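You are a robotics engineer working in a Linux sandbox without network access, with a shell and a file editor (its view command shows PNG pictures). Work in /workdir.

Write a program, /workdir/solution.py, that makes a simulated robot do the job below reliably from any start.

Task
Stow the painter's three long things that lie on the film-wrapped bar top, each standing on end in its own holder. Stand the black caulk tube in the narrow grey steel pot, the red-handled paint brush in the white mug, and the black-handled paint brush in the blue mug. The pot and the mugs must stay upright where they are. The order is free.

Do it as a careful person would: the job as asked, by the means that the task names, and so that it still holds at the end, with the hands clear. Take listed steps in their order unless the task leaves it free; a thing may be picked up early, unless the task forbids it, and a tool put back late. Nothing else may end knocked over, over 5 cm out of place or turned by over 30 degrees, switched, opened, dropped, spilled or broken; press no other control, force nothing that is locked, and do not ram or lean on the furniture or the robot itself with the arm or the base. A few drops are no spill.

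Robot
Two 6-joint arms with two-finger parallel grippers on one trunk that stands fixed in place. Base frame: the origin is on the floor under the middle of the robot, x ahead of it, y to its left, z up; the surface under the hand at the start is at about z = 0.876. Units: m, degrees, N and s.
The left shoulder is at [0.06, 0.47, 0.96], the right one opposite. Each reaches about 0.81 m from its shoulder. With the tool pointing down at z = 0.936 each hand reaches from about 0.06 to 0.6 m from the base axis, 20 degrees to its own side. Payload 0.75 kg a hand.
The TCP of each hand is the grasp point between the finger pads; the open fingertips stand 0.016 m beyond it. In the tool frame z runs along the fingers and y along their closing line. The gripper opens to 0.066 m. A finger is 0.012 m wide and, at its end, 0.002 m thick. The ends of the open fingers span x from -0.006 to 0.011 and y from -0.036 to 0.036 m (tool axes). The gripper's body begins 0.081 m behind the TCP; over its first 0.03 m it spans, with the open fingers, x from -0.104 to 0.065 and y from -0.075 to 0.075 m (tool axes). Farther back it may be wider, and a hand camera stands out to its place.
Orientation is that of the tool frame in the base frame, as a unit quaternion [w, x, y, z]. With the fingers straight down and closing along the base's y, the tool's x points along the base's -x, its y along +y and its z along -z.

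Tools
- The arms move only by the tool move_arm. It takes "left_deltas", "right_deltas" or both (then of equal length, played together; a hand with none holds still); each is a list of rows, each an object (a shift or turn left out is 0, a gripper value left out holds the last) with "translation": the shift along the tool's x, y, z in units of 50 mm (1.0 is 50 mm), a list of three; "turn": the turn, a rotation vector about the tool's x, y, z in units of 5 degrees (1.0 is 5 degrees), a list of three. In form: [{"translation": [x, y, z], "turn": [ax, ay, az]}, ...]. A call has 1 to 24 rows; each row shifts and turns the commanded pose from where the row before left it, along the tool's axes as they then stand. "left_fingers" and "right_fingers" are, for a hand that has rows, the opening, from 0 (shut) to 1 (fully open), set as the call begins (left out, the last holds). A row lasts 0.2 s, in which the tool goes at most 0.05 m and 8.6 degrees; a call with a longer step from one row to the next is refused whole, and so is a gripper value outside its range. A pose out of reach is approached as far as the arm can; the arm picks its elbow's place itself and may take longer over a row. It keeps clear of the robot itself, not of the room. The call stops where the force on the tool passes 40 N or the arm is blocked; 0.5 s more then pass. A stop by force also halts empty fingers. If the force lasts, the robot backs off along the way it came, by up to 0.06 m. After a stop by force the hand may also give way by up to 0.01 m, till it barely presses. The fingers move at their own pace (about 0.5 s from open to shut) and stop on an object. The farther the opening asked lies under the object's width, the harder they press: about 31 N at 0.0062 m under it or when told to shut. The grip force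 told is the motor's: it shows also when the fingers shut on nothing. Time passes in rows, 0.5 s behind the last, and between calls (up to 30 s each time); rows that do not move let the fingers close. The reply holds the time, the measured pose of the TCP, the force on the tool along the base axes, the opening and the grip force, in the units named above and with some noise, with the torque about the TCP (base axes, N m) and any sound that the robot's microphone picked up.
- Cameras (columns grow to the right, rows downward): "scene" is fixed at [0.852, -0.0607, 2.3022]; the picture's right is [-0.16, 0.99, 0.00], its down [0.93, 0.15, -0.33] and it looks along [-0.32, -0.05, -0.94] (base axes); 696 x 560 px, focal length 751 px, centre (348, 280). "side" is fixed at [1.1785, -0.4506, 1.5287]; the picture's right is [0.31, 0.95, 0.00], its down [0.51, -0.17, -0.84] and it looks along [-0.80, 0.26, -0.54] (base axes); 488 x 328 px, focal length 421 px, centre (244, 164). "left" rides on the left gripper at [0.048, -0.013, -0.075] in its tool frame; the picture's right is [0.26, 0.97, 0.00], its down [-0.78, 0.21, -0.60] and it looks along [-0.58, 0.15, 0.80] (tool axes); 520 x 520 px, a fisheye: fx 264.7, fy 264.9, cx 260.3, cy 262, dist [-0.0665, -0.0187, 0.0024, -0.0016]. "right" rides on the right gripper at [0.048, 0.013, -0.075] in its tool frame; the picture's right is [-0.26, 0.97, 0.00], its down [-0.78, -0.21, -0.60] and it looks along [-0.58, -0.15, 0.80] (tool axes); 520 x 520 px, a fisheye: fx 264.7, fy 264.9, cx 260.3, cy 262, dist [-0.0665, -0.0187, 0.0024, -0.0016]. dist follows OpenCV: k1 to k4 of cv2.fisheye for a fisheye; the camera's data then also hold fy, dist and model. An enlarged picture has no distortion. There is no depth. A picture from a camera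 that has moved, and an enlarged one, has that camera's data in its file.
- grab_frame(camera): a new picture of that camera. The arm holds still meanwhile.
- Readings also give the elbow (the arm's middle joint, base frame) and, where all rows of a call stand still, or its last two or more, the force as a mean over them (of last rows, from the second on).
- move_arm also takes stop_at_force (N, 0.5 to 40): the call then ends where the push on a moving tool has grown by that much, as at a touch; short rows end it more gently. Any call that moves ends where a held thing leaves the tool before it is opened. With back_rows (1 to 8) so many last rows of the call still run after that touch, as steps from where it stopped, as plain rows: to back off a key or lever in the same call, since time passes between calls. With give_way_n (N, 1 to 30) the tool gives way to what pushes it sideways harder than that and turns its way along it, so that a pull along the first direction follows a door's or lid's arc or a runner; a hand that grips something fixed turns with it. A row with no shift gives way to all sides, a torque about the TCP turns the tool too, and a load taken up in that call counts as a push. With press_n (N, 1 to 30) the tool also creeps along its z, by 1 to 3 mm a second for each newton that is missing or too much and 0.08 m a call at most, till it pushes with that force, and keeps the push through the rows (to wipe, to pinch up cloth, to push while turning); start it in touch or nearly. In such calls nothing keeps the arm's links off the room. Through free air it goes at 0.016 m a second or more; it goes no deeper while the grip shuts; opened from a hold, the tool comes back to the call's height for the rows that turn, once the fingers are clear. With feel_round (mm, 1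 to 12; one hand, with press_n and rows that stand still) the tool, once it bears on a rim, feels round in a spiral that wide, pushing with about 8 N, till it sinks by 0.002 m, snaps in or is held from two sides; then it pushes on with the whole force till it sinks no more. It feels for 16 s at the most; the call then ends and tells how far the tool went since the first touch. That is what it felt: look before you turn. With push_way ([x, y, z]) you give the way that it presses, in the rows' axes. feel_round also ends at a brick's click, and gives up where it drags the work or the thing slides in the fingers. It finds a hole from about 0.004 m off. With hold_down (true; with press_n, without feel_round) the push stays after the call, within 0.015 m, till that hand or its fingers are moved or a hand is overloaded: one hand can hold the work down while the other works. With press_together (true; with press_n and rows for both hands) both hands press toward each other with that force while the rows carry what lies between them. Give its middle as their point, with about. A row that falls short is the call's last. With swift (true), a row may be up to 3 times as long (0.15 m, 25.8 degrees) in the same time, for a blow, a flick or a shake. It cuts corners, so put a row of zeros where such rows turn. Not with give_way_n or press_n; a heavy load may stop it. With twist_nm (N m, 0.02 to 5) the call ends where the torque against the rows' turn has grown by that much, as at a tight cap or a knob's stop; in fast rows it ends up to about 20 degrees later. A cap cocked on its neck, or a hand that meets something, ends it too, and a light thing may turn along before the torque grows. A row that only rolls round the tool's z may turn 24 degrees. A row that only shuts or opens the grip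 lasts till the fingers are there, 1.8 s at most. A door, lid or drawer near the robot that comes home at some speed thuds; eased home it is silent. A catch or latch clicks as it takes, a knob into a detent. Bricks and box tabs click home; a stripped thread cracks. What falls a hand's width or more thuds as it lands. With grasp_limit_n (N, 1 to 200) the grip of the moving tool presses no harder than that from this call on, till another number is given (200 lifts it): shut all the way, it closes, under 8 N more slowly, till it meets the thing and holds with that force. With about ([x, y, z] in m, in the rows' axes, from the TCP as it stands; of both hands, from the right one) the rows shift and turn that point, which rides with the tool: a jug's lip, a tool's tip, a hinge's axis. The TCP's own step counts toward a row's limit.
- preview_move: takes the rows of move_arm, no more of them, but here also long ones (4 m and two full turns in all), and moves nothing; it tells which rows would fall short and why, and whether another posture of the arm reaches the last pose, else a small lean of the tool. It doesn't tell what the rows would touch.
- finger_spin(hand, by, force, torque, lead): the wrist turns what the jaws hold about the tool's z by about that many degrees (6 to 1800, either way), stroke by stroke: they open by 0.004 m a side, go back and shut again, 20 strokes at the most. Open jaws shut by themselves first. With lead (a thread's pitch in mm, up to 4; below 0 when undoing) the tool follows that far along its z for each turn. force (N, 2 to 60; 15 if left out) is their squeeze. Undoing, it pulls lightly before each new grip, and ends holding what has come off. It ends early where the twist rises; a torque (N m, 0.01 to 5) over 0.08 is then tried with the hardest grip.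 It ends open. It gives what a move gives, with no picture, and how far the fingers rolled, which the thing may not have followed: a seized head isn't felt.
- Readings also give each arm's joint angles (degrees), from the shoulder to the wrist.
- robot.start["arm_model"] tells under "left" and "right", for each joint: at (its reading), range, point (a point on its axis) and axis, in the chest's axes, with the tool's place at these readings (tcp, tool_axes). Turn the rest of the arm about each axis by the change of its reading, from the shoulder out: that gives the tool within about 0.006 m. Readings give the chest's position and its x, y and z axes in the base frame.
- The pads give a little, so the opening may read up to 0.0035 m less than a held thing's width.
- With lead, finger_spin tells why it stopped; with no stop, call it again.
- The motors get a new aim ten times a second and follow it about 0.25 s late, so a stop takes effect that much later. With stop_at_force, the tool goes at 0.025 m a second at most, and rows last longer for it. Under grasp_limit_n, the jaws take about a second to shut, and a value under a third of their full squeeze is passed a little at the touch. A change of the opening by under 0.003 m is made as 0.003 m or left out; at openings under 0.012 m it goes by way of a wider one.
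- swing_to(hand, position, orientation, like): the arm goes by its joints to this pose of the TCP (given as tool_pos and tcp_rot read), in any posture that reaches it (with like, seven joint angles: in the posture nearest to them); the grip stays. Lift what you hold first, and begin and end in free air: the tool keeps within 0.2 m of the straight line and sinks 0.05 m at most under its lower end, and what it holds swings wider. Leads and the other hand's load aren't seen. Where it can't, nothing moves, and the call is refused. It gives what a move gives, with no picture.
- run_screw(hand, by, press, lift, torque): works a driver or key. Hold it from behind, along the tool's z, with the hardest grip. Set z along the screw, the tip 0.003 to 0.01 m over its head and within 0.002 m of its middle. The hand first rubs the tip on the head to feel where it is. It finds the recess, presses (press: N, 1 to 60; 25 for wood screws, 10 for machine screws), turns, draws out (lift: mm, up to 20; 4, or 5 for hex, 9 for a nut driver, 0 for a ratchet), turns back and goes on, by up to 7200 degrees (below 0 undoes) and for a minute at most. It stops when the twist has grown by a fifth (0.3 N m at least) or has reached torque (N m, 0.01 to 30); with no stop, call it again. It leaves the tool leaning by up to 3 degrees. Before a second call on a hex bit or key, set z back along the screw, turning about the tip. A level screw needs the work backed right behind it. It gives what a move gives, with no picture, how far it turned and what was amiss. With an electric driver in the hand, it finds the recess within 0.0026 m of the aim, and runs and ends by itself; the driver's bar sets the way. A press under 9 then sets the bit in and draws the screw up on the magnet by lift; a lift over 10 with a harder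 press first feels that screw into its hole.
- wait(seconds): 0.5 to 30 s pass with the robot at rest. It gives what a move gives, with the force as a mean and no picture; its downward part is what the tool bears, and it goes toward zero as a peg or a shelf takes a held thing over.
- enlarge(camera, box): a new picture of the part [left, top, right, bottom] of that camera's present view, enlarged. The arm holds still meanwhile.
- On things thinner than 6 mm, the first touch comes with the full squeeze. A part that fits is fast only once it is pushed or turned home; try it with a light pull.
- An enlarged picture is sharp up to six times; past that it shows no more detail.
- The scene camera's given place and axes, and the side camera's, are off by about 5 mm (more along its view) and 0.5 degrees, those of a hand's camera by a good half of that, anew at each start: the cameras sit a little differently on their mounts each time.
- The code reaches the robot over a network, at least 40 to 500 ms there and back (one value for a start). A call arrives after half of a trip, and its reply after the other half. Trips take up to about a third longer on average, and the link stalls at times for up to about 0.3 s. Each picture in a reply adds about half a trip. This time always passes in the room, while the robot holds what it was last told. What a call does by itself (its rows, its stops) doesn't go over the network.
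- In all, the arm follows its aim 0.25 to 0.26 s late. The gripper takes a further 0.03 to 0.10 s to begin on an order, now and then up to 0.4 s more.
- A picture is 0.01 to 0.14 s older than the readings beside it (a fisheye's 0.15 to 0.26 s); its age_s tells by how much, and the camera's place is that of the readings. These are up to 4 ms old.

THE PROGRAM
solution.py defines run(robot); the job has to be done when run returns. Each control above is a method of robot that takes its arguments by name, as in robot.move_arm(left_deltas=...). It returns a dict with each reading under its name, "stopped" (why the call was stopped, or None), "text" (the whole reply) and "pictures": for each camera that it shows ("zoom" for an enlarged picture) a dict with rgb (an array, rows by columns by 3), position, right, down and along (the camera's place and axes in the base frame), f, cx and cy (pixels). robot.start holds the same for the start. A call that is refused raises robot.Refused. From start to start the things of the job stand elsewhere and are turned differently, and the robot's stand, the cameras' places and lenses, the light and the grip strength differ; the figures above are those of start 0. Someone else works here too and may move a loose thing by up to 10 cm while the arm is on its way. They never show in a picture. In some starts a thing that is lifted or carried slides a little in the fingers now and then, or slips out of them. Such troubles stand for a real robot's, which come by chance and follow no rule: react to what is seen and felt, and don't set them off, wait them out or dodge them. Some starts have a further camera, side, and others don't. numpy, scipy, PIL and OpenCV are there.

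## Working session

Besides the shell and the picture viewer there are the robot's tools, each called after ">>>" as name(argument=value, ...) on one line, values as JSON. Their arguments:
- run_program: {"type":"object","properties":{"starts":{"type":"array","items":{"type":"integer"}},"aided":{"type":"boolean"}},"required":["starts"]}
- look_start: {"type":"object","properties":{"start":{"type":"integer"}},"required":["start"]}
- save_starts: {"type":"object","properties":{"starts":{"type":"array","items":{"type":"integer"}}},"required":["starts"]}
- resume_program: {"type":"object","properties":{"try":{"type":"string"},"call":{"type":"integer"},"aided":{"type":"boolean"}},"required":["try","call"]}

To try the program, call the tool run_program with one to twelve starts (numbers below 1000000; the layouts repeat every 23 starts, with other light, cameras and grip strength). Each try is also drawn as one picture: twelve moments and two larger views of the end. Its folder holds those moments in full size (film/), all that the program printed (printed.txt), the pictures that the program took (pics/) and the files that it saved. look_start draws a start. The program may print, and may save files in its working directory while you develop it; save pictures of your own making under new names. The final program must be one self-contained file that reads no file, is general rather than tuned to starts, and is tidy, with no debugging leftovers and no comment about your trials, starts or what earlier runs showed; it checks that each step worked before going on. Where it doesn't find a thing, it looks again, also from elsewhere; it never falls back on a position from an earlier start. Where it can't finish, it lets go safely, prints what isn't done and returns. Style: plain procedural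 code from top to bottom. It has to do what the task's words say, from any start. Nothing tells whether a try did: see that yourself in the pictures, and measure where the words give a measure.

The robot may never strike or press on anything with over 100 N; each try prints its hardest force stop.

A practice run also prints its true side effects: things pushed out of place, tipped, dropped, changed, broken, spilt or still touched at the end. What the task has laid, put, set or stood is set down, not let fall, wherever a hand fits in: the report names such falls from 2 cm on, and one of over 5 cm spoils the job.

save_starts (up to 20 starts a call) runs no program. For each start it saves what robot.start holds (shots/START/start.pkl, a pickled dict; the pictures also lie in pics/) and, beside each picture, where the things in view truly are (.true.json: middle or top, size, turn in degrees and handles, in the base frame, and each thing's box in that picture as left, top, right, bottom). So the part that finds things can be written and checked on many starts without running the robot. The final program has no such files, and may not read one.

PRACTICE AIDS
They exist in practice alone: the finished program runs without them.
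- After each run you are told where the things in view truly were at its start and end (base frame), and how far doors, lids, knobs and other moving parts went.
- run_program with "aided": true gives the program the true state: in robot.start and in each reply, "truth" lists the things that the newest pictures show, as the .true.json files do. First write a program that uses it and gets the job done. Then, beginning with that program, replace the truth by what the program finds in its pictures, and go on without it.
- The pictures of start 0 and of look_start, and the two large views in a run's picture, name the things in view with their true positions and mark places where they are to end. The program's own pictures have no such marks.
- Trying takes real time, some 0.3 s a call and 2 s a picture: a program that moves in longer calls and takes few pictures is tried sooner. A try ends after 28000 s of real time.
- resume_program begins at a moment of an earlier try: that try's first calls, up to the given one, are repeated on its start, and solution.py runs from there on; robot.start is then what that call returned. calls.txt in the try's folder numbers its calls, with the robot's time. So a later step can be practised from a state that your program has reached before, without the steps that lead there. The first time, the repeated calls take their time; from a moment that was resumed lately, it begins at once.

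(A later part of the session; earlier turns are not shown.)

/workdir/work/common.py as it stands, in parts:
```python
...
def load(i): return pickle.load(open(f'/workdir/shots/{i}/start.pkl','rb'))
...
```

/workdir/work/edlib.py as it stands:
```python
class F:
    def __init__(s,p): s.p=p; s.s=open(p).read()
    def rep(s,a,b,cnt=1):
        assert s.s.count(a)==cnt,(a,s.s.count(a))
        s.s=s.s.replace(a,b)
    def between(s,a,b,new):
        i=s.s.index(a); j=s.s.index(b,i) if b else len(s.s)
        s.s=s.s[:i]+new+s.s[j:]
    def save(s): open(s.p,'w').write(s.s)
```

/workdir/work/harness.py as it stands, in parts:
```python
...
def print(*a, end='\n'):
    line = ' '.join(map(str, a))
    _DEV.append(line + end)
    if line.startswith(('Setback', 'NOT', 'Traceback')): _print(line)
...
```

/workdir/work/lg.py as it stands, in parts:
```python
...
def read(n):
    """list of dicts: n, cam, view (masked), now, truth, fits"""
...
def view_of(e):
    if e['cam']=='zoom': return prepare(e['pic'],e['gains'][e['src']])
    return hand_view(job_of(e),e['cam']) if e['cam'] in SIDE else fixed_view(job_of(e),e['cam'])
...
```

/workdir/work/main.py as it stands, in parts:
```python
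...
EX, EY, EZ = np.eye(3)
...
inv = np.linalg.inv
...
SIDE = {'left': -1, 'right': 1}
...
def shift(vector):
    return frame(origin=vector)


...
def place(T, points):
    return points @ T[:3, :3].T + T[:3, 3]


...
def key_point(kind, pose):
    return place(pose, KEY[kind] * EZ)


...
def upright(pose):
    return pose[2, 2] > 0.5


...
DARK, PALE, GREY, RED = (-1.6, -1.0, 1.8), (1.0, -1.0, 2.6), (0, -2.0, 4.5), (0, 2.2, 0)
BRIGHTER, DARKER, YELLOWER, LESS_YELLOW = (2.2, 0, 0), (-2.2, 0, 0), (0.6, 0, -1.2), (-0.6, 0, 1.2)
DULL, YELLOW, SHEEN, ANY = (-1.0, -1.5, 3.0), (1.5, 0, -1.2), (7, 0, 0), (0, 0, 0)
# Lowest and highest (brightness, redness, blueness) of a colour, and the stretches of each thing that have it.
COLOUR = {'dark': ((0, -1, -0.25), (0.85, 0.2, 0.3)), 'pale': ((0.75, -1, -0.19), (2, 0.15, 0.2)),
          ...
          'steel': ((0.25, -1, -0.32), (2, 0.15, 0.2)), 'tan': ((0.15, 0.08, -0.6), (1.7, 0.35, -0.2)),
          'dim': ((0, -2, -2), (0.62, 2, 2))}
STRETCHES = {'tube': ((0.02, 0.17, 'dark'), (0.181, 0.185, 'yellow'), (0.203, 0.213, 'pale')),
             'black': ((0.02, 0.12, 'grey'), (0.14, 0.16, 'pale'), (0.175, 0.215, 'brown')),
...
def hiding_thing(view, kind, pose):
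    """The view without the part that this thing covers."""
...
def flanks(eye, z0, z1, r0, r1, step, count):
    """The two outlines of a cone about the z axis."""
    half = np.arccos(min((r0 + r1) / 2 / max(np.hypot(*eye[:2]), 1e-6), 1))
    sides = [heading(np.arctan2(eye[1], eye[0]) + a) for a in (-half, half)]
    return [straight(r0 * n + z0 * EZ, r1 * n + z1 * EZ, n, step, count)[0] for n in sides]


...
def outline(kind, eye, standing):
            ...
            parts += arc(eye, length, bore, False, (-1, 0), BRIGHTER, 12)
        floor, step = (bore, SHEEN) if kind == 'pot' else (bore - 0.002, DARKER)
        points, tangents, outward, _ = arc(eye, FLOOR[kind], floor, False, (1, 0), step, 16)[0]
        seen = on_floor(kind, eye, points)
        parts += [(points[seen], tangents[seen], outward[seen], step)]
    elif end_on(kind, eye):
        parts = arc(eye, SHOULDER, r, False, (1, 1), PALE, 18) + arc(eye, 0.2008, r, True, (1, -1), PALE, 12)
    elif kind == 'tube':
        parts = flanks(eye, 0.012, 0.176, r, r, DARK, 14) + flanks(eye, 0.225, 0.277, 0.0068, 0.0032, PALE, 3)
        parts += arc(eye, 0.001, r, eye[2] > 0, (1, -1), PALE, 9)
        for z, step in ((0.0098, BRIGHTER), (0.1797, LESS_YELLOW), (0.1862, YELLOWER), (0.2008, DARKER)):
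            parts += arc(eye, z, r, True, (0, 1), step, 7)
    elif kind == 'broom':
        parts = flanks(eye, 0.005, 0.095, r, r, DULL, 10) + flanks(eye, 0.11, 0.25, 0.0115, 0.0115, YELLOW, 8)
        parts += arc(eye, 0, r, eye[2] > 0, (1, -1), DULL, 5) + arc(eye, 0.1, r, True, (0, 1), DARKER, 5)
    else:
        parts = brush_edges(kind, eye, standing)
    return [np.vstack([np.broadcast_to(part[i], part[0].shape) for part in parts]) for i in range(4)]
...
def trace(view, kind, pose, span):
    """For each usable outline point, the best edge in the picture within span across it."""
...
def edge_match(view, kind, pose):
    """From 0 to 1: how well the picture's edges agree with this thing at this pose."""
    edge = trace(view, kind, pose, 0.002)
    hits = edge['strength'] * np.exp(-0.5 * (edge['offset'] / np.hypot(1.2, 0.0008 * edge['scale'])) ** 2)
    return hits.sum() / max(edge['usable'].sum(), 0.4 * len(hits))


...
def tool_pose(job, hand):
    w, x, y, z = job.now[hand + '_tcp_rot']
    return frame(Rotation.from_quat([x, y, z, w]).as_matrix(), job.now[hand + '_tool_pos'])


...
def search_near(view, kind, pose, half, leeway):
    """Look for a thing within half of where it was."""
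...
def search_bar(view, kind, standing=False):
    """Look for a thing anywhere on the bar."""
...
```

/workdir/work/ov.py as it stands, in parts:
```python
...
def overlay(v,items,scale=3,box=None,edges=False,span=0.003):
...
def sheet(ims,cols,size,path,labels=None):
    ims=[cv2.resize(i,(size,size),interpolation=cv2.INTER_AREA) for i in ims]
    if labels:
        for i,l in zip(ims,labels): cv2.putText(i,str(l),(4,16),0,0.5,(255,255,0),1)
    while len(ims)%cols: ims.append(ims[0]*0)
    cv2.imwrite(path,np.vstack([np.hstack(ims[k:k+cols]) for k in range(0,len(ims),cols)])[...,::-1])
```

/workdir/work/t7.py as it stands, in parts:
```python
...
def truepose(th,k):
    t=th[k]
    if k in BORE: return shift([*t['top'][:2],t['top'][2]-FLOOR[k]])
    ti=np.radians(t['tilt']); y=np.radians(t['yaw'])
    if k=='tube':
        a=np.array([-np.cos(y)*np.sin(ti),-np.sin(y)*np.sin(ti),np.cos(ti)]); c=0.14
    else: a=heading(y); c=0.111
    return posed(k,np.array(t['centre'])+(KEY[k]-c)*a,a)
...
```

View /workdir/work/a.png

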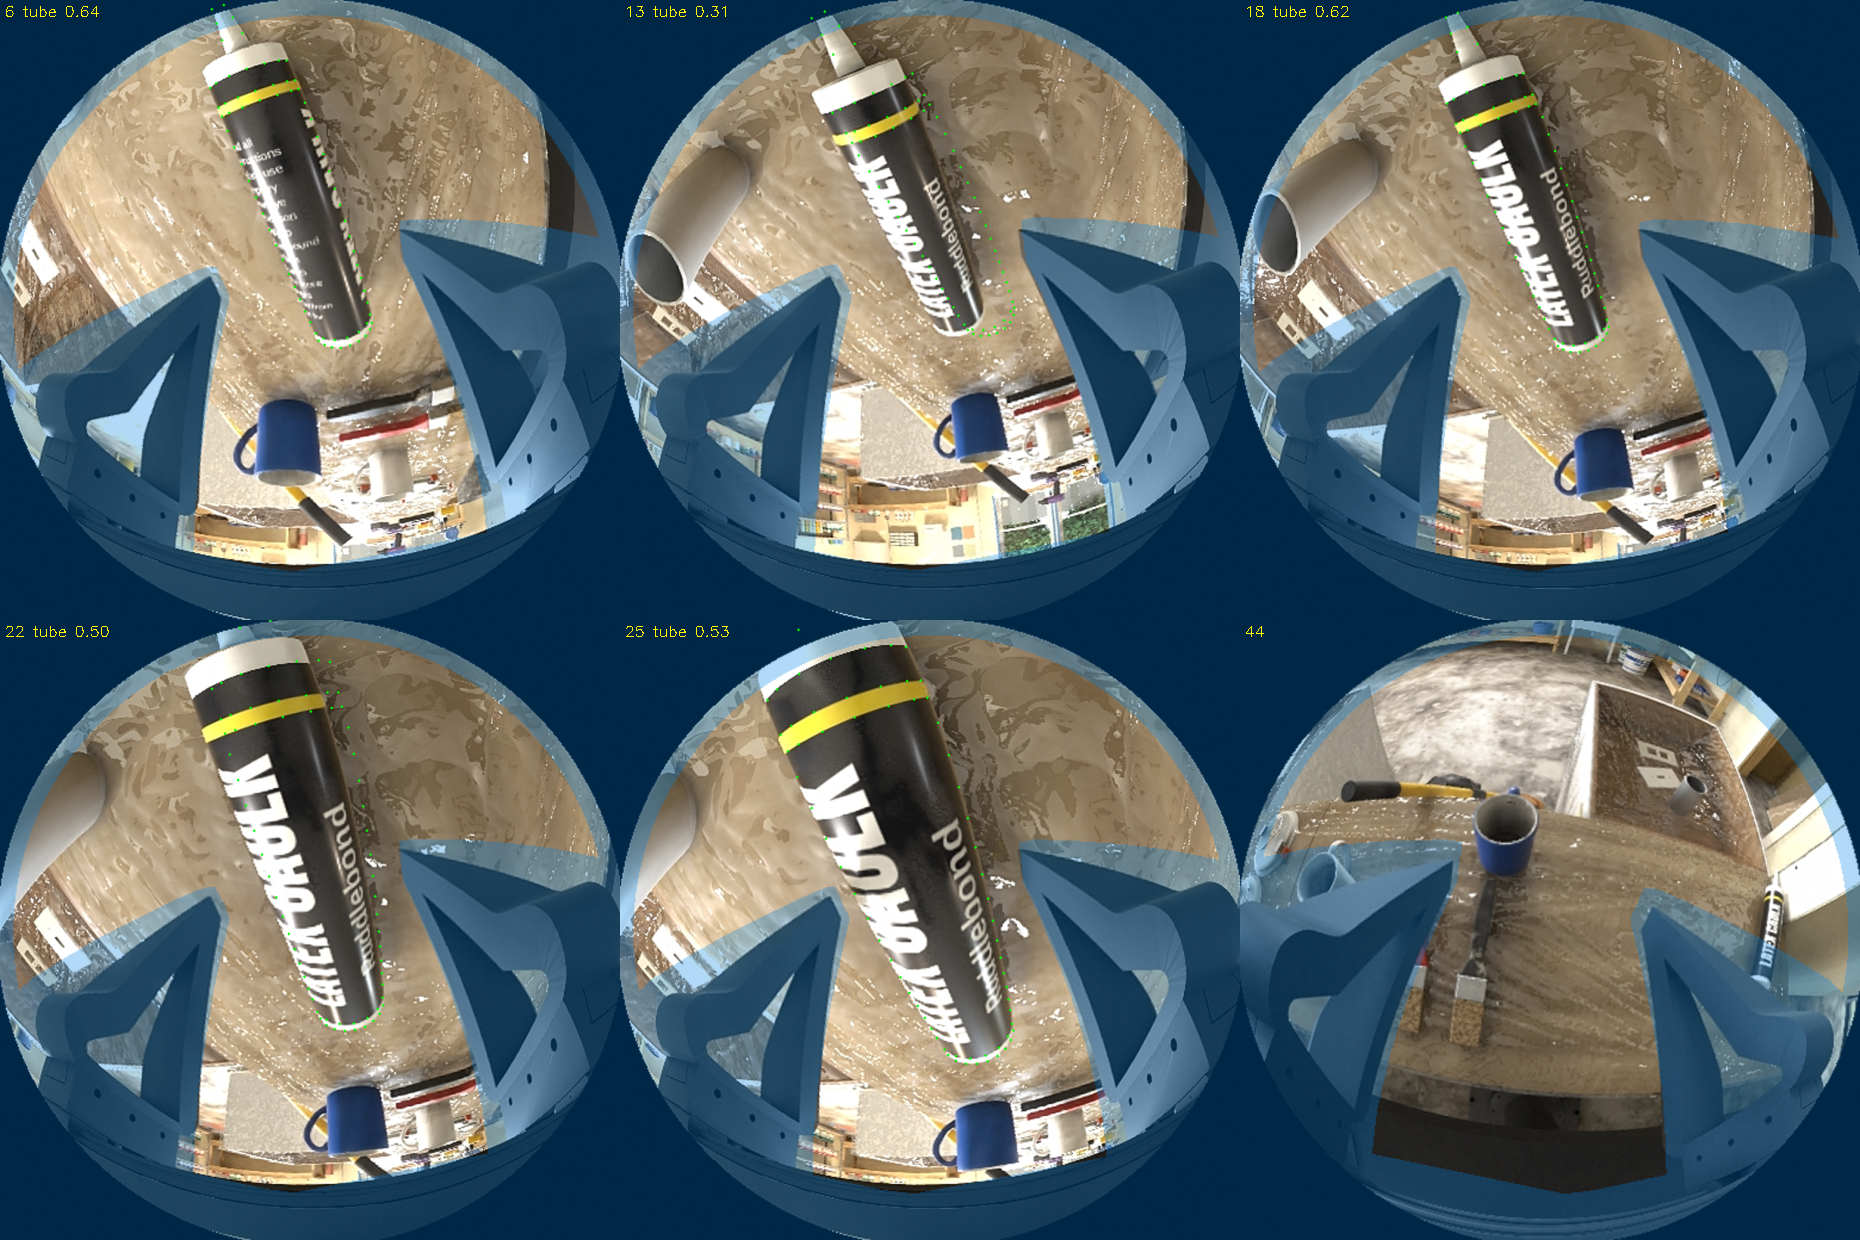

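```bash
cd /workdir/work; cat > u5.py <<'EOF'
import pickle,numpy as np,glob,sys
from main import *
for d in sorted(glob.glob('/workdir/runs/02[1-9]_start*/log.pkl')):
    L=[e for e in pickle.load(open(d,'rb')) if e[0]=='call']; now={}; k=None
    for e in L:
        now={**now,**e[4]}
        if e[2]=='grab_frame' and k is not None and k['last']:
            print(d.split('/')[3],k['first'],'->',k['last']); k=None
        if e[2]!='move_arm': continue
        h='left' if 'left_deltas' in e[3] else 'right'; tool=tool_pose(SimpleNamespace(now=now),h)
        T=[t for t in e[4].get('truth') or [] if 'caulk' in t['name'] and 'centre' in t]
        s='w%.1f F%.0f %s'%(now[h+'_width']*1000,now[h+'_grasp_force'],(place(inv(tool),np.array(T[0]['centre']))*1000).round().astype(int) if T else '')
        if e[3].get(h+'_fingers')==0: k=dict(first=s+' z%.0f'%(tool[2,3]*1000),last=None) if now[h+'_width']>0.04 else None
        elif k is not None: k['last']=s
EOF
python3 u5.py
cat > ts.py <<'EOF'
# dataset of pictures with the tube lying
from lg import *
out=[]; enc=lambda e:dict(e,pic=dict(e['pic'],rgb=cv2.imencode('.png',e['pic']['rgb'])[1]))
for d in sorted(glob.glob('/workdir/runs/02[1-9]_start*/log.pkl')):
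    name=d.split('/')[3]; run='%d:%s'%(int(name[:3]),name.split('start')[1])
    for e in read(run):
        f=[f for f in e['fits'] if f[0]=='fit' and f[1]=='tube']
        if e['cam']=='scene' or e['cam'] in SIDE and f: out.append((run,enc(e)))
pickle.dump(out,open('lying.pkl','wb')); print(len(out), sum(e['cam']=='scene' for _,e in out))
EOF
OMP_NUM_THREADS=1 python3 ts.py
```

```text
021_start112 w45.6 F30 [27  0 -4] z906 -> w45.6 F29 [26  0 -4]
021_start112 w42.9 F30 [ 26   1 -12] z898 -> w42.5 F30 [ 26   0 -12]
021_start21 w44.1 F29 [18  0 -4] z904 -> w43.9 F28 [19  0 -4]
021_start22 w46.1 F33 [26 -1 -3] z907 -> w46.1 F34 [26 -2  0]
021_start3 w44.0 F33 [ 25  -1 -10] z900 -> w66.0 F0 [-160 -306  201]
021_start3 w45.3 F32 [26 -1 -6] z904 -> w45.3 F33 [26 -1 -6]
021_start5 w42.5 F32 [17  1 -9] z898 -> w42.5 F32 [16  1 -9]
021_start6 w43.9 F33 [20  0 -7] z901 -> w43.9 F33 [21  0 -7]
021_start8 w45.5 F33 [16  1 -4] z904 -> w45.0 F32 [16  1 -4]
021_start9 w43.4 F26 [ 26   0 -17] z899 -> w43.4 F25 [ 25   0 -17]
024_start6 w47.0 F33 [26  7  9] z999 -> w65.8 F0 [-473 -714  313]
025_start108 w46.0 F33 [18  0 -3] z905 -> w46.0 F32 [18  0 -2]
025_start112 w46.0 F30 [27  0  2] z911 -> w65.9 F0 [-149 -295  200]
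025_start112 w44.5 F30 [27  0  0] z905 -> w44.5 F30 [28 -1  0]
025_start113 w44.3 F26 [21 -1 -2] z900 -> w43.5 F24 [20 -2 -4]
025_start114 w44.4 F33 [23 -2 -5] z904 -> w44.3 F33 [22 -1 -4]
025_start115 w43.5 F34 [ 21   2 -10] z898 -> w43.5 F33 [ 20   2 -11]
025_start116 w43.9 F24 [23  0 -4] z897 -> w43.9 F24 [23  0 -5]
025_start117 w43.9 F33 [18  0 -6] z902 -> w43.9 F33 [18  0 -7]
025_start118 w44.4 F33 [21 -1 -8] z900 -> w44.4 F33 [21 -1 -8]
025_start119 w43.5 F31 [14  1 -9] z898 -> w43.5 F32 [13  1 -9]
025_start21 w44.7 F29 [18  1 -3] z905 -> w44.5 F29 [19  0 -3]
025_start6 w46.0 F33 [20  0 -2] z906 -> w46.0 F33 [22  0 -2]
025_start9 w42.6 F25 [ 21  -1 -20] z894 -> w42.6 F25 [ 21   0 -20]
027_start200 w44.1 F32 [21 -1 -7] z902 -> w44.1 F32 [22  0 -6]
027_start202 w46.2 F29 [22  1  0] z908 -> w46.2 F29 [22  1  0]
027_start206 w46.9 F32 [26 -2  7] z908 -> w46.9 F32 [26 -1  7]
027_start209 w44.2 F24 [23  1 -7] z902 -> w44.2 F24 [23  1 -7]
028_start154 w45.6 F29 [28  2 -3] z899 -> w45.4 F28 [28  2 -3]
028_start154 w45.9 F29 [ 26  -1 -11] z901 -> w45.9 F29 [26 -1 -9]
028_start156 w43.7 F33 [25  2 -3] z902 -> w46.2 F34 [27  2 18]
028_start156 w44.0 F33 [27  0 -1] z896 -> w44.0 F33 [26  0 -1]
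028_start156 w44.6 F33 [25  1 -4] z906 -> w43.7 F30 [29  1 -7]
028_start156 w44.3 F33 [24  3 -6] z905 -> w44.3 F32 [25  2 -6]
028_start160 w46.1 F27 [22 -2  2] z911 -> w46.1 F27 [21 -2  3]
028_start163 w45.1 F33 [16  1 -1] z904 -> w45.1 F33 [15  1 -1]
028_start177 w45.2 F33 [ 23   0 -12] z902 -> w45.2 F32 [ 23  -1 -12]
028_start179 w43.1 F33 [21  2 -9] z899 -> w42.9 F33 [22  2 -9]
028_start183 w44.9 F33 [27 -3 -7] z900 -> w44.9 F33 [28 -2 -7]
028_start186 w45.7 F21 [21  0 -5] z904 -> w45.4 F20 [21  1 -5]
028_start200 w44.8 F32 [ 20  -1 -11] z902 -> w44.8 F32 [ 19   0 -11]
028_start200 w45.1 F32 [21 -1  0] z901 -> w45.1 F32 [22  0  0]
028_start202 w46.2 F29 [21  2  1] z906 -> w46.2 F29 [22  1  2]
028_start206 w44.2 F33 [23 -2 -6] z903 -> w44.2 F33 [23 -1 -5]
028_start209 w43.7 F24 [23  0 -4] z901 -> w43.7 F24 [22  0 -3]
029_start10 w44.8 F33 [17  2 -4] z898 -> w44.8 F33 [16  2 -3]
029_start107 w46.0 F25 [26 -1 -5] z905 -> w46.0 F25 [26 -1 -5]
029_start111 w44.6 F25 [16  0 -4] z906 -> w44.3 F24 [16 -1 -4]
029_start113 w45.0 F27 [20 -1  0] z901 -> w45.0 F27 [20  0  0]
029_start154 w44.0 F29 [27  0 -9] z901 -> w44.0 F28 [28 -1 -8]
029_start156 w43.4 F33 [25  2 -4] z902 -> w43.4 F34 [25  1 -3]
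029_start163 w45.9 F33 [17  1 -3] z905 -> w45.9 F33 [17  0 -3]
029_start177 w43.7 F33 [ 23   0 -16] z899 -> w43.7 F33 [ 23  -1 -16]
029_start179 w43.3 F33 [23  3 -7] z894 -> w45.1 F33 [26  1 19]
029_start209 w45.5 F24 [23  1  0] z905 -> w45.5 F24 [24  0  0]
029_start6 w45.6 F33 [22  0 -5] z904 -> w45.4 F32 [21  0 -4]
029_start7 w43.4 F33 [10  2 -3] z902 -> w43.2 F33 [ 9  2 -3]
no gains FileNotFoundError(2, 'No such file or directory')
no gains FileNotFoundError(2, 'No such file or directory')
795 601
```

```bash
cd /workdir/work; cat > ts2.py <<'EOF'
from lg import *
import main,os
D=pickle.load(open('lying.pkl','rb'))
dec=lambda e:dict(e,pic=dict(e['pic'],rgb=cv2.imdecode(e['pic']['rgb'],1)))
def tube_truth(e):
    T=[t for t in e['truth'] or [] if 'caulk' in t['name'] and 'centre' in t]
    return T[0] if T else None
if __name__=='__main__':
    print(tube_truth(D[0][1]))
    import t7,inspect; print(inspect.getsource(t7.truepose))
    for run,e in D:
        t=tube_truth(e)
        if e['cam']!='scene':
            f=[f for f in e['fits'] if f[0]=='fit' and f[1]=='tube'][0]
            if f[2]<0.56: print(run,e['n'],'%.2f'%f[2],end=' | ')
EOF
python3 ts2.py
```

```text
{'name': 'latex caulk tube', 'centre': [0.49, -0.241, 0.903], 'size': [0.048, 0.046, 0.28], 'yaw': 90.0, 'tilt': 93, 'foot_top_z': [0.873, 0.934]}
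def truepose(th,k):
    t=th[k]
    if k in BORE: return shift([*t['top'][:2],t['top'][2]-FLOOR[k]])
    ti=np.radians(t['tilt']); y=np.radians(t['yaw'])
    if k=='tube':
        a=np.array([-np.cos(y)*np.sin(ti),-np.sin(y)*np.sin(ti),np.cos(ti)]); c=0.14
    else: a=heading(y); c=0.111
    return posed(k,np.array(t['centre'])+(KEY[k]-c)*a,a)

21:112 6 0.53 | 21:112 9 0.54 | 21:112 11 0.50 | 21:112 27 0.40 | 21:112 30 0.53 | 21:112 32 0.41 | 21:21 6 0.53 | 21:21 9 0.44 | 21:21 13 0.47 | 21:22 9 0.53 | 21:22 11 0.55 | 21:3 7 0.53 | 21:3 13 0.50 | 21:5 10 0.51 | 21:5 12 0.50 | 21:6 6 0.54 | 21:6 10 0.53 | 21:6 13 0.54 | 21:8 10 0.53 | 21:8 14 0.51 | 21:9 6 0.38 | 21:9 9 0.27 | 21:9 14 0.36 | 21:9 16 0.30 | 21:9 18 0.12 | 21:9 156 0.50 | 21:9 159 0.44 | 21:9 161 0.39 | 24:6 29 0.43 | 24:6 31 0.45 | 24:6 33 0.43 | 25:112 6 0.54 | 25:112 26 0.52 | 25:112 29 0.55 | 25:113 11 0.05 | 25:115 12 0.46 | 25:116 9 0.04 | 25:116 15 0.39 | 25:116 18 0.44 | 25:119 12 0.53 | 25:21 13 0.44 | 25:9 9 0.47 | 25:9 12 0.40 | 27:200 11 0.54 | 27:206 9 0.06 | 27:206 14 0.46 | 27:206 17 0.56 | 27:206 20 0.56 | 28:154 9 0.05 | 28:154 16 0.42 | 28:154 20 0.44 | 28:154 24 0.42 | 28:154 31 0.42 | 28:154 34 0.45 | 28:154 36 0.33 | 28:154 55 0.35 | 28:154 58 0.29 | 28:154 60 0.30 | 28:156 259 0.54 | 28:156 264 0.48 | 28:156 457 0.54 | 28:160 12 0.52 | 28:177 9 0.48 | 28:177 11 0.45 | 28:183 7 0.47 | 28:183 9 0.51 | 28:183 11 0.45 | 28:186 10 0.55 | 28:186 13 0.46 | 28:200 9 0.51 | 28:200 11 0.46 | 28:200 29 0.40 | 28:206 12 0.54 | 28:206 17 0.53 | 29:10 10 0.10 | 29:111 6 0.50 | 29:111 10 0.51 | 29:111 13 0.44 | 29:113 11 0.02 | 29:154 12 0.42 | 29:177 9 0.43 | 29:177 11 0.45 | 29:179 8 0.04 | 29:179 13 0.31 | 29:179 22 0.50 | 29:179 25 0.53 | 29:7 9 0.52 | 29:7 12 0.49 | 
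```

```bash
cd /workdir/work; cat > ts3.py <<'EOF'
from ts2 import *
want=[('21:9',9),('21:9',14),('21:9',16),('21:9',161),('25:116',15),('28:154',16),('28:154',36),('28:154',55),('28:154',60),('28:200',29),('21:112',27),('25:9',12),('29:154',12),('29:177',9),('25:21',13)]
ims=[];lab=[]
for run,e in D:
    if (run,e['n']) in want:
        f=[f for f in e['fits'] if f[0]=='fit' and f[1]=='tube'][0]; v=view_of(dec(e))
        if len(sys.argv)>1: f=(0,0,*search_near(v,'tube',f[3],0.02,0.012))
        ims.append(overlay(v,[('tube',f[3])],2)); lab.append('%s %d %.2f e%.2f'%(run,e['n'],f[2],edge_match(v,'tube',f[3])))
sheet(ims,5,400,'a.png',lab)
EOF
OMP_NUM_THREADS=1 python3 ts3.py
```

```text
(no output)
```

View /workdir/work/a.png

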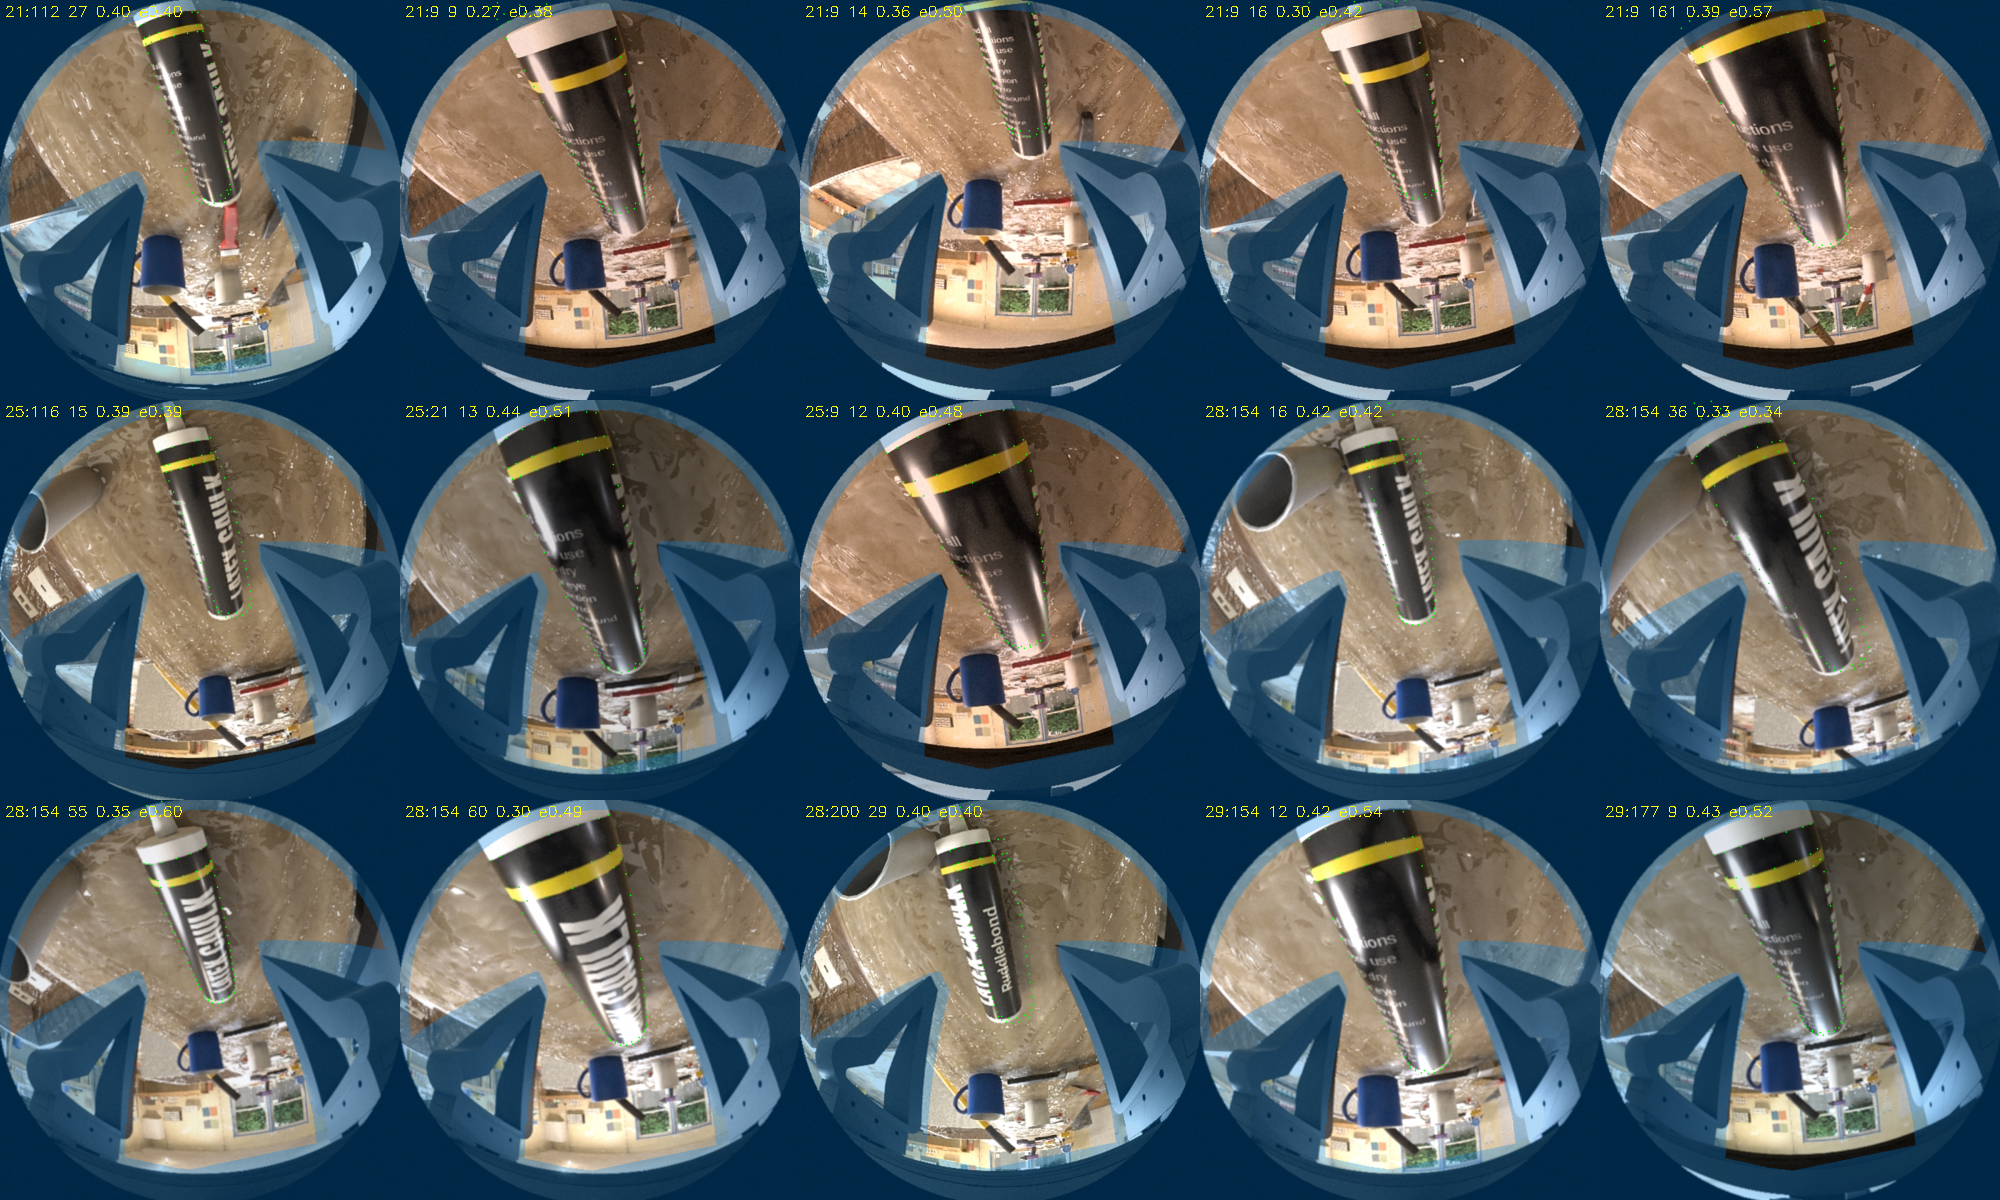

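```bash
cd /workdir/work; cp main.py main_v10.py; python3 - <<'EOF'
from edlib import F
f=F('main.py')
f.rep("""        parts = flanks(eye, 0.012, 0.176, r, r, DARK, 14) + flanks(eye, 0.225, 0.277, 0.0068, 0.0032, PALE, 3)
""","""        parts = flanks(eye, 0.012, 0.176, r, r, DARK if standing else LETTERED, 14)
        parts += flanks(eye, 0.225, 0.277, 0.0068, 0.0032, PALE, 3)
        if not standing:
            parts += flanks(eye, 0.188, 0.2, r, r, DARK, 2) + flanks(eye, 0.202, 0.214, r, r, PALE, 3)
""")
f.rep("SHEEN, ANY = (-1.0, -1.5, 3.0), (1.5, 0, -1.2), (7, 0, 0), (0, 0, 0)","SHEEN, ANY = (-1.0, -1.5, 3.0), (1.5, 0, -1.2), (7, 0, 0), (0, 0, 0)\nLETTERED = (-0.4, -2.0, 4.0)")
f.save()
EOF
cat > ts4.py <<'EOF'
from ts2 import *
import main,main_v10,t7
from multiprocessing import Pool
VAR={'old':None,'dark':(-1.6,-1,1.8),'dull':(-1,-1.5,3),'m.6':(-0.6,-2,4),'m.3':(-0.3,-2,4.5),'grey':(0,-2,4.5)}
def one(x):
    run,e=x; f=[f for f in e['fits'] if f[0]=='fit' and f[1]=='tube'][0]; t=tube_truth(e)
    if f[2]<0.2 or t is None or upright(f[3]): return None
    v=view_of(dec(e)); P=t7.truepose({'tube':t},'tube'); out={}
    for k,s in VAR.items():
        M=main_v10 if s is None else main; main.LETTERED=s
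        sc,p=M.search_near(v,'tube',shift(0.004*EX)@f[3],0.02,0.012)
        out[k]=(sc,M.edge_match(v,'tube',p),place(inv(P),key_point('tube',p))*1000-[0,0,118],p)
    return run,e['n'],out
if __name__=='__main__':
    R=[r for r in Pool(2).map(one,[x for x in D if x[1]['cam']!='scene' and not x[0].startswith(('24','28:156'))]) if r]
    pickle.dump(R,open('ts4.pkl','wb'))
    groups=[]
    for r in R:
        if groups and groups[-1][-1][0]==r[0] and r[1]-groups[-1][-1][1]<=5: groups[-1].append(r)
        else: groups.append([r])
    groups=[g for g in groups if len(g)>1]
    for k in VAR:
        sp=np.array([np.ptp([r[2][k][2] for r in g],axis=0) for g in groups]); sc=np.array([r[2][k][:2] for r in R])
        print(k,'spread mean',sp.mean(0).round(1),'p90',np.percentile(sp,90,axis=0).round(1),'max',sp.max(0).round(1),'score min/p5/med',np.percentile(sc,[0,5,50],axis=0).T.round(2).tolist())
EOF
time OMP_NUM_THREADS=1 python3 ts4.py
```

```text
old spread mean [3.1 2.2 3.8] p90 [7.8 4.6 6.4] max [13.1  8.3 60.7] score min/p5/med [[0.29, 0.35, 0.57], [0.34, 0.44, 0.61]]
dark spread mean [2.5 2.2 3.4] p90 [5.8 4.7 6.1] max [14.1  8.6 62.4] score min/p5/med [[0.3, 0.36, 0.58], [0.33, 0.42, 0.62]]
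dull spread mean [2.  2.1 2.2] p90 [4.  4.7 3.4] max [15.9  8.7 42.8] score min/p5/med [[0.24, 0.37, 0.57], [0.33, 0.48, 0.58]]
m.6 spread mean [2.  2.2 2.3] p90 [5.3 4.6 3.5] max [10.5  8.9 47.2] score min/p5/med [[0.23, 0.35, 0.58], [0.32, 0.48, 0.59]]
m.3 spread mean [2.2 2.2 2.8] p90 [5.8 4.6 3.2] max [ 7.1  9.1 76.1] score min/p5/med [[0.28, 0.35, 0.59], [0.39, 0.47, 0.61]]
grey spread mean [2.1 2.3 2.1] p90 [5.8 4.5 3.3] max [ 8.  10.1 38.4] score min/p5/med [[0.28, 0.35, 0.61], [0.39, 0.47, 0.62]]
real	1m4.135s
user	2m3.351s
sys	0m0.858s
```

```bash
cd /workdir/work; cat > ts5.py <<'EOF'
from ts2 import *
R=pickle.load(open('ts4.pkl','rb')); E={(r,e['n']):e for r,e in D if e['cam']!='scene'}
keys=sys.argv[1:]
def dev(r): 
    P=[r[2][k][3] for k in keys]; return max(np.linalg.norm(key_point('tube',a)-key_point('tube',b)) for a in P for b in P)
R.sort(key=lambda r:-dev(r)); ims=[];lab=[]
for r in R[:12]:
    v=view_of(dec(E[r[0],r[1]])); im=overlay(v,[('tube',r[2][k][3],c) for k,c in zip(keys,((255,0,0),(0,255,0),(0,200,255)))],2)
    ims.append(im[:760,200:960]); lab.append('%s %d %.0f '%(r[0],r[1],dev(r)*1000)+' '.join('%.2f'%r[2][k][0] for k in keys))
sheet(ims,4,500,'a.png',lab)
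EOF
OMP_NUM_THREADS=1 python3 ts5.py old grey
```

```text
(no output)
```

View /workdir/work/a.png

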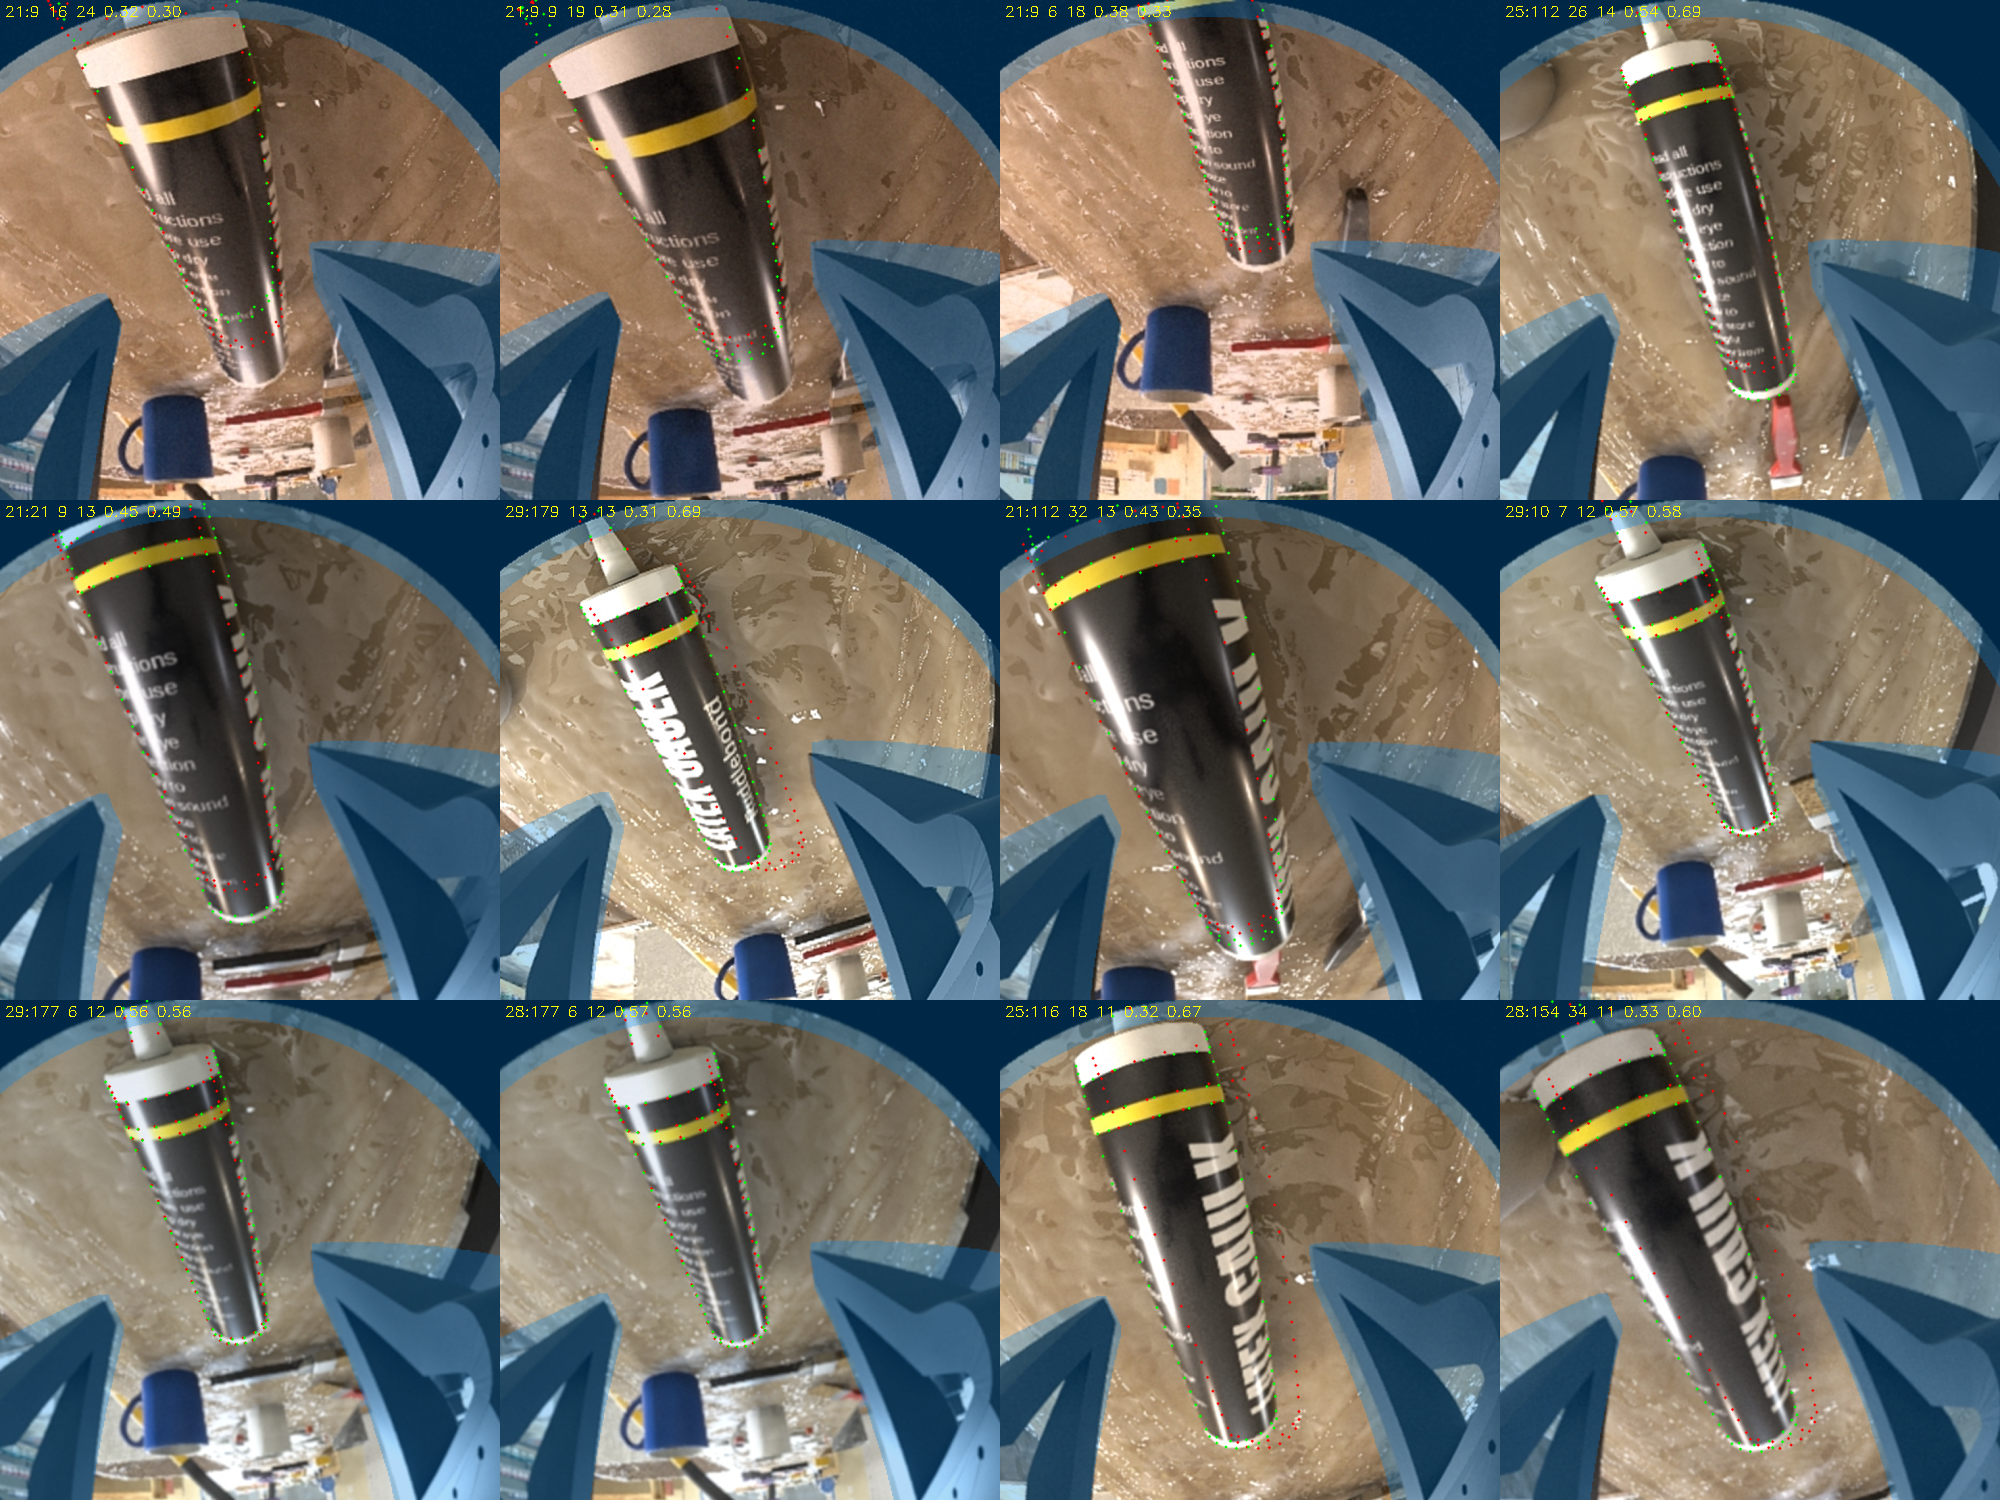

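```bash
cd /workdir/work; python3 - <<'EOF'
from edlib import F
f=F('main.py')
f.rep("\nLETTERED = (-0.4, -2.0, 4.0)","")
f.rep("""        parts = flanks(eye, 0.012, 0.176, r, r, DARK if standing else LETTERED, 14)
""","""        # White lettering may lie along a flank, so against the wood it is the lack of colour that marks it.
        parts = flanks(eye, 0.012, 0.176, r, r, DARK if standing else GREY, 14)
""")
f.rep("""'dim': ((0, -2, -2), (0.62, 2, 2))}""","""'dim': ((0, -2, -2), (0.62, 2, 2)), 'plain': ((0, -1, -0.25), (2, 0.2, 0.3))}""")
f.rep("""((0.02, 0.17, 'dark'), (0.181, 0.185, 'yellow'), (0.203, 0.213, 'pale')),""","""((0.02, 0.17, 'plain'), (0.181, 0.185, 'yellow'), (0.19, 0.197, 'dark'), (0.203, 0.213, 'pale')),""")
f.save()
EOF
cat > ts6.py <<'EOF'
from ts2 import *
import main,main_v10,t7
from multiprocessing import Pool
def one(x):
    run,e=x; t=tube_truth(e); v=view_of(dec(e)); out=[]
    P=t7.truepose({'tube':t},'tube') if t else None
    lying=t is not None and abs(t['tilt']-90)<8 and t['centre'][2]<0.915
    if lying and trace(v,'tube',P,0.002)['usable'].mean()<0.8: return None
    for M in (main_v10,main):
        sc,p=M.search_bar(v,'tube')
        err=place(inv(P),key_point('tube',p))*1000-[0,0,118] if lying else None
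        fs=M.search_bar(hiding_thing(v,'tube',p),'tube') if lying else (sc,p)
        out.append((sc if lying else None,err,fs[0],key_point('tube',fs[1])))
    return run,e['n'],out
if __name__=='__main__':
    X=[]; seen=set()
    for run,e in D:
        if e['cam']!='scene' or not e['truth']: continue
        t=tube_truth(e); parked=all(e['now'][h+'_tool_pos'][0]<0.2 for h in SIDE)
        key=(run.split(':')[1],tuple(np.round(t['centre'],2)) if t else None)
        if parked and key not in seen: seen.add(key); X.append((run,e))
    print(len(X),flush=True)
    R=[r for r in Pool(2).map(one,X) if r]; pickle.dump(R,open('ts6.pkl','wb'))
    for i in (0,1):
        T=sorted((r[2][i][0],r[0],r[1],r[2][i][1].round()) for r in R if r[2][i][0] is not None)
        print('true lowest',[('%.2f'%t[0],t[1],t[2],t[3].tolist()) for t in T[:7]],'median %.2f'%np.median([t[0] for t in T]))
        print('false highest',[('%.2f'%t[0],t[1],t[2],t[3].round(2).tolist()) for t in sorted([(r[2][i][2],r[0],r[1],r[2][i][3]) for r in R],key=lambda t:-t[0])[:5]])
EOF
time OMP_NUM_THREADS=1 timeout 570 python3 ts6.py
```

```text
71
true lowest [('0.20', '24:6', 43, [81.0, -308.0, -237.0]), ('0.54', '29:179', 40, [1.0, -32.0, 19.0]), ('0.55', '28:200', 26, [3.0, -18.0, 14.0]), ('0.57', '29:179', 10, [2.0, -21.0, 13.0]), ('0.61', '25:119', 3, [2.0, -19.0, 2.0]), ('0.62', '25:113', 14, [-1.0, 33.0, 29.0]), ('0.62', '25:113', 3, [-4.0, 0.0, -10.0])] median 0.71
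false highest [('0.43', '21:21', 88, [0.79, -0.49, 0.9]), ('0.43', '27:206', 80, [0.76, 0.44, 0.9]), ('0.43', '27:206', 11, [0.76, 0.44, 0.9]), ('0.42', '27:206', 3, [0.76, 0.44, 0.9]), ('0.42', '29:10', 15, [0.76, -0.51, 0.9])]
true lowest [('0.24', '24:6', 43, [80.0, -273.0, -246.0]), ('0.64', '29:113', 13, [-1.0, 32.0, 30.0]), ('0.66', '25:113', 14, [-1.0, 33.0, 26.0]), ('0.69', '28:156', 92, [1.0, 27.0, 26.0]), ('0.69', '25:116', 3, [-0.0, -6.0, 2.0]), ('0.69', '25:119', 3, [2.0, -16.0, 2.0]), ('0.70', '27:209', 4, [0.0, -8.0, -4.0])] median 0.74
false highest [('0.31', '21:21', 3, [0.76, -0.49, 0.9]), ('0.30', '21:21', 88, [0.8, -0.49, 0.9]), ('0.30', '25:113', 84, [0.76, -0.49, 0.9]), ('0.30', '29:10', 3, [0.77, -0.51, 0.9]), ('0.30', '29:10', 15, [0.77, -0.51, 0.9])]
real	2m57.014s
user	5m26.433s
sys	0m13.698s
```

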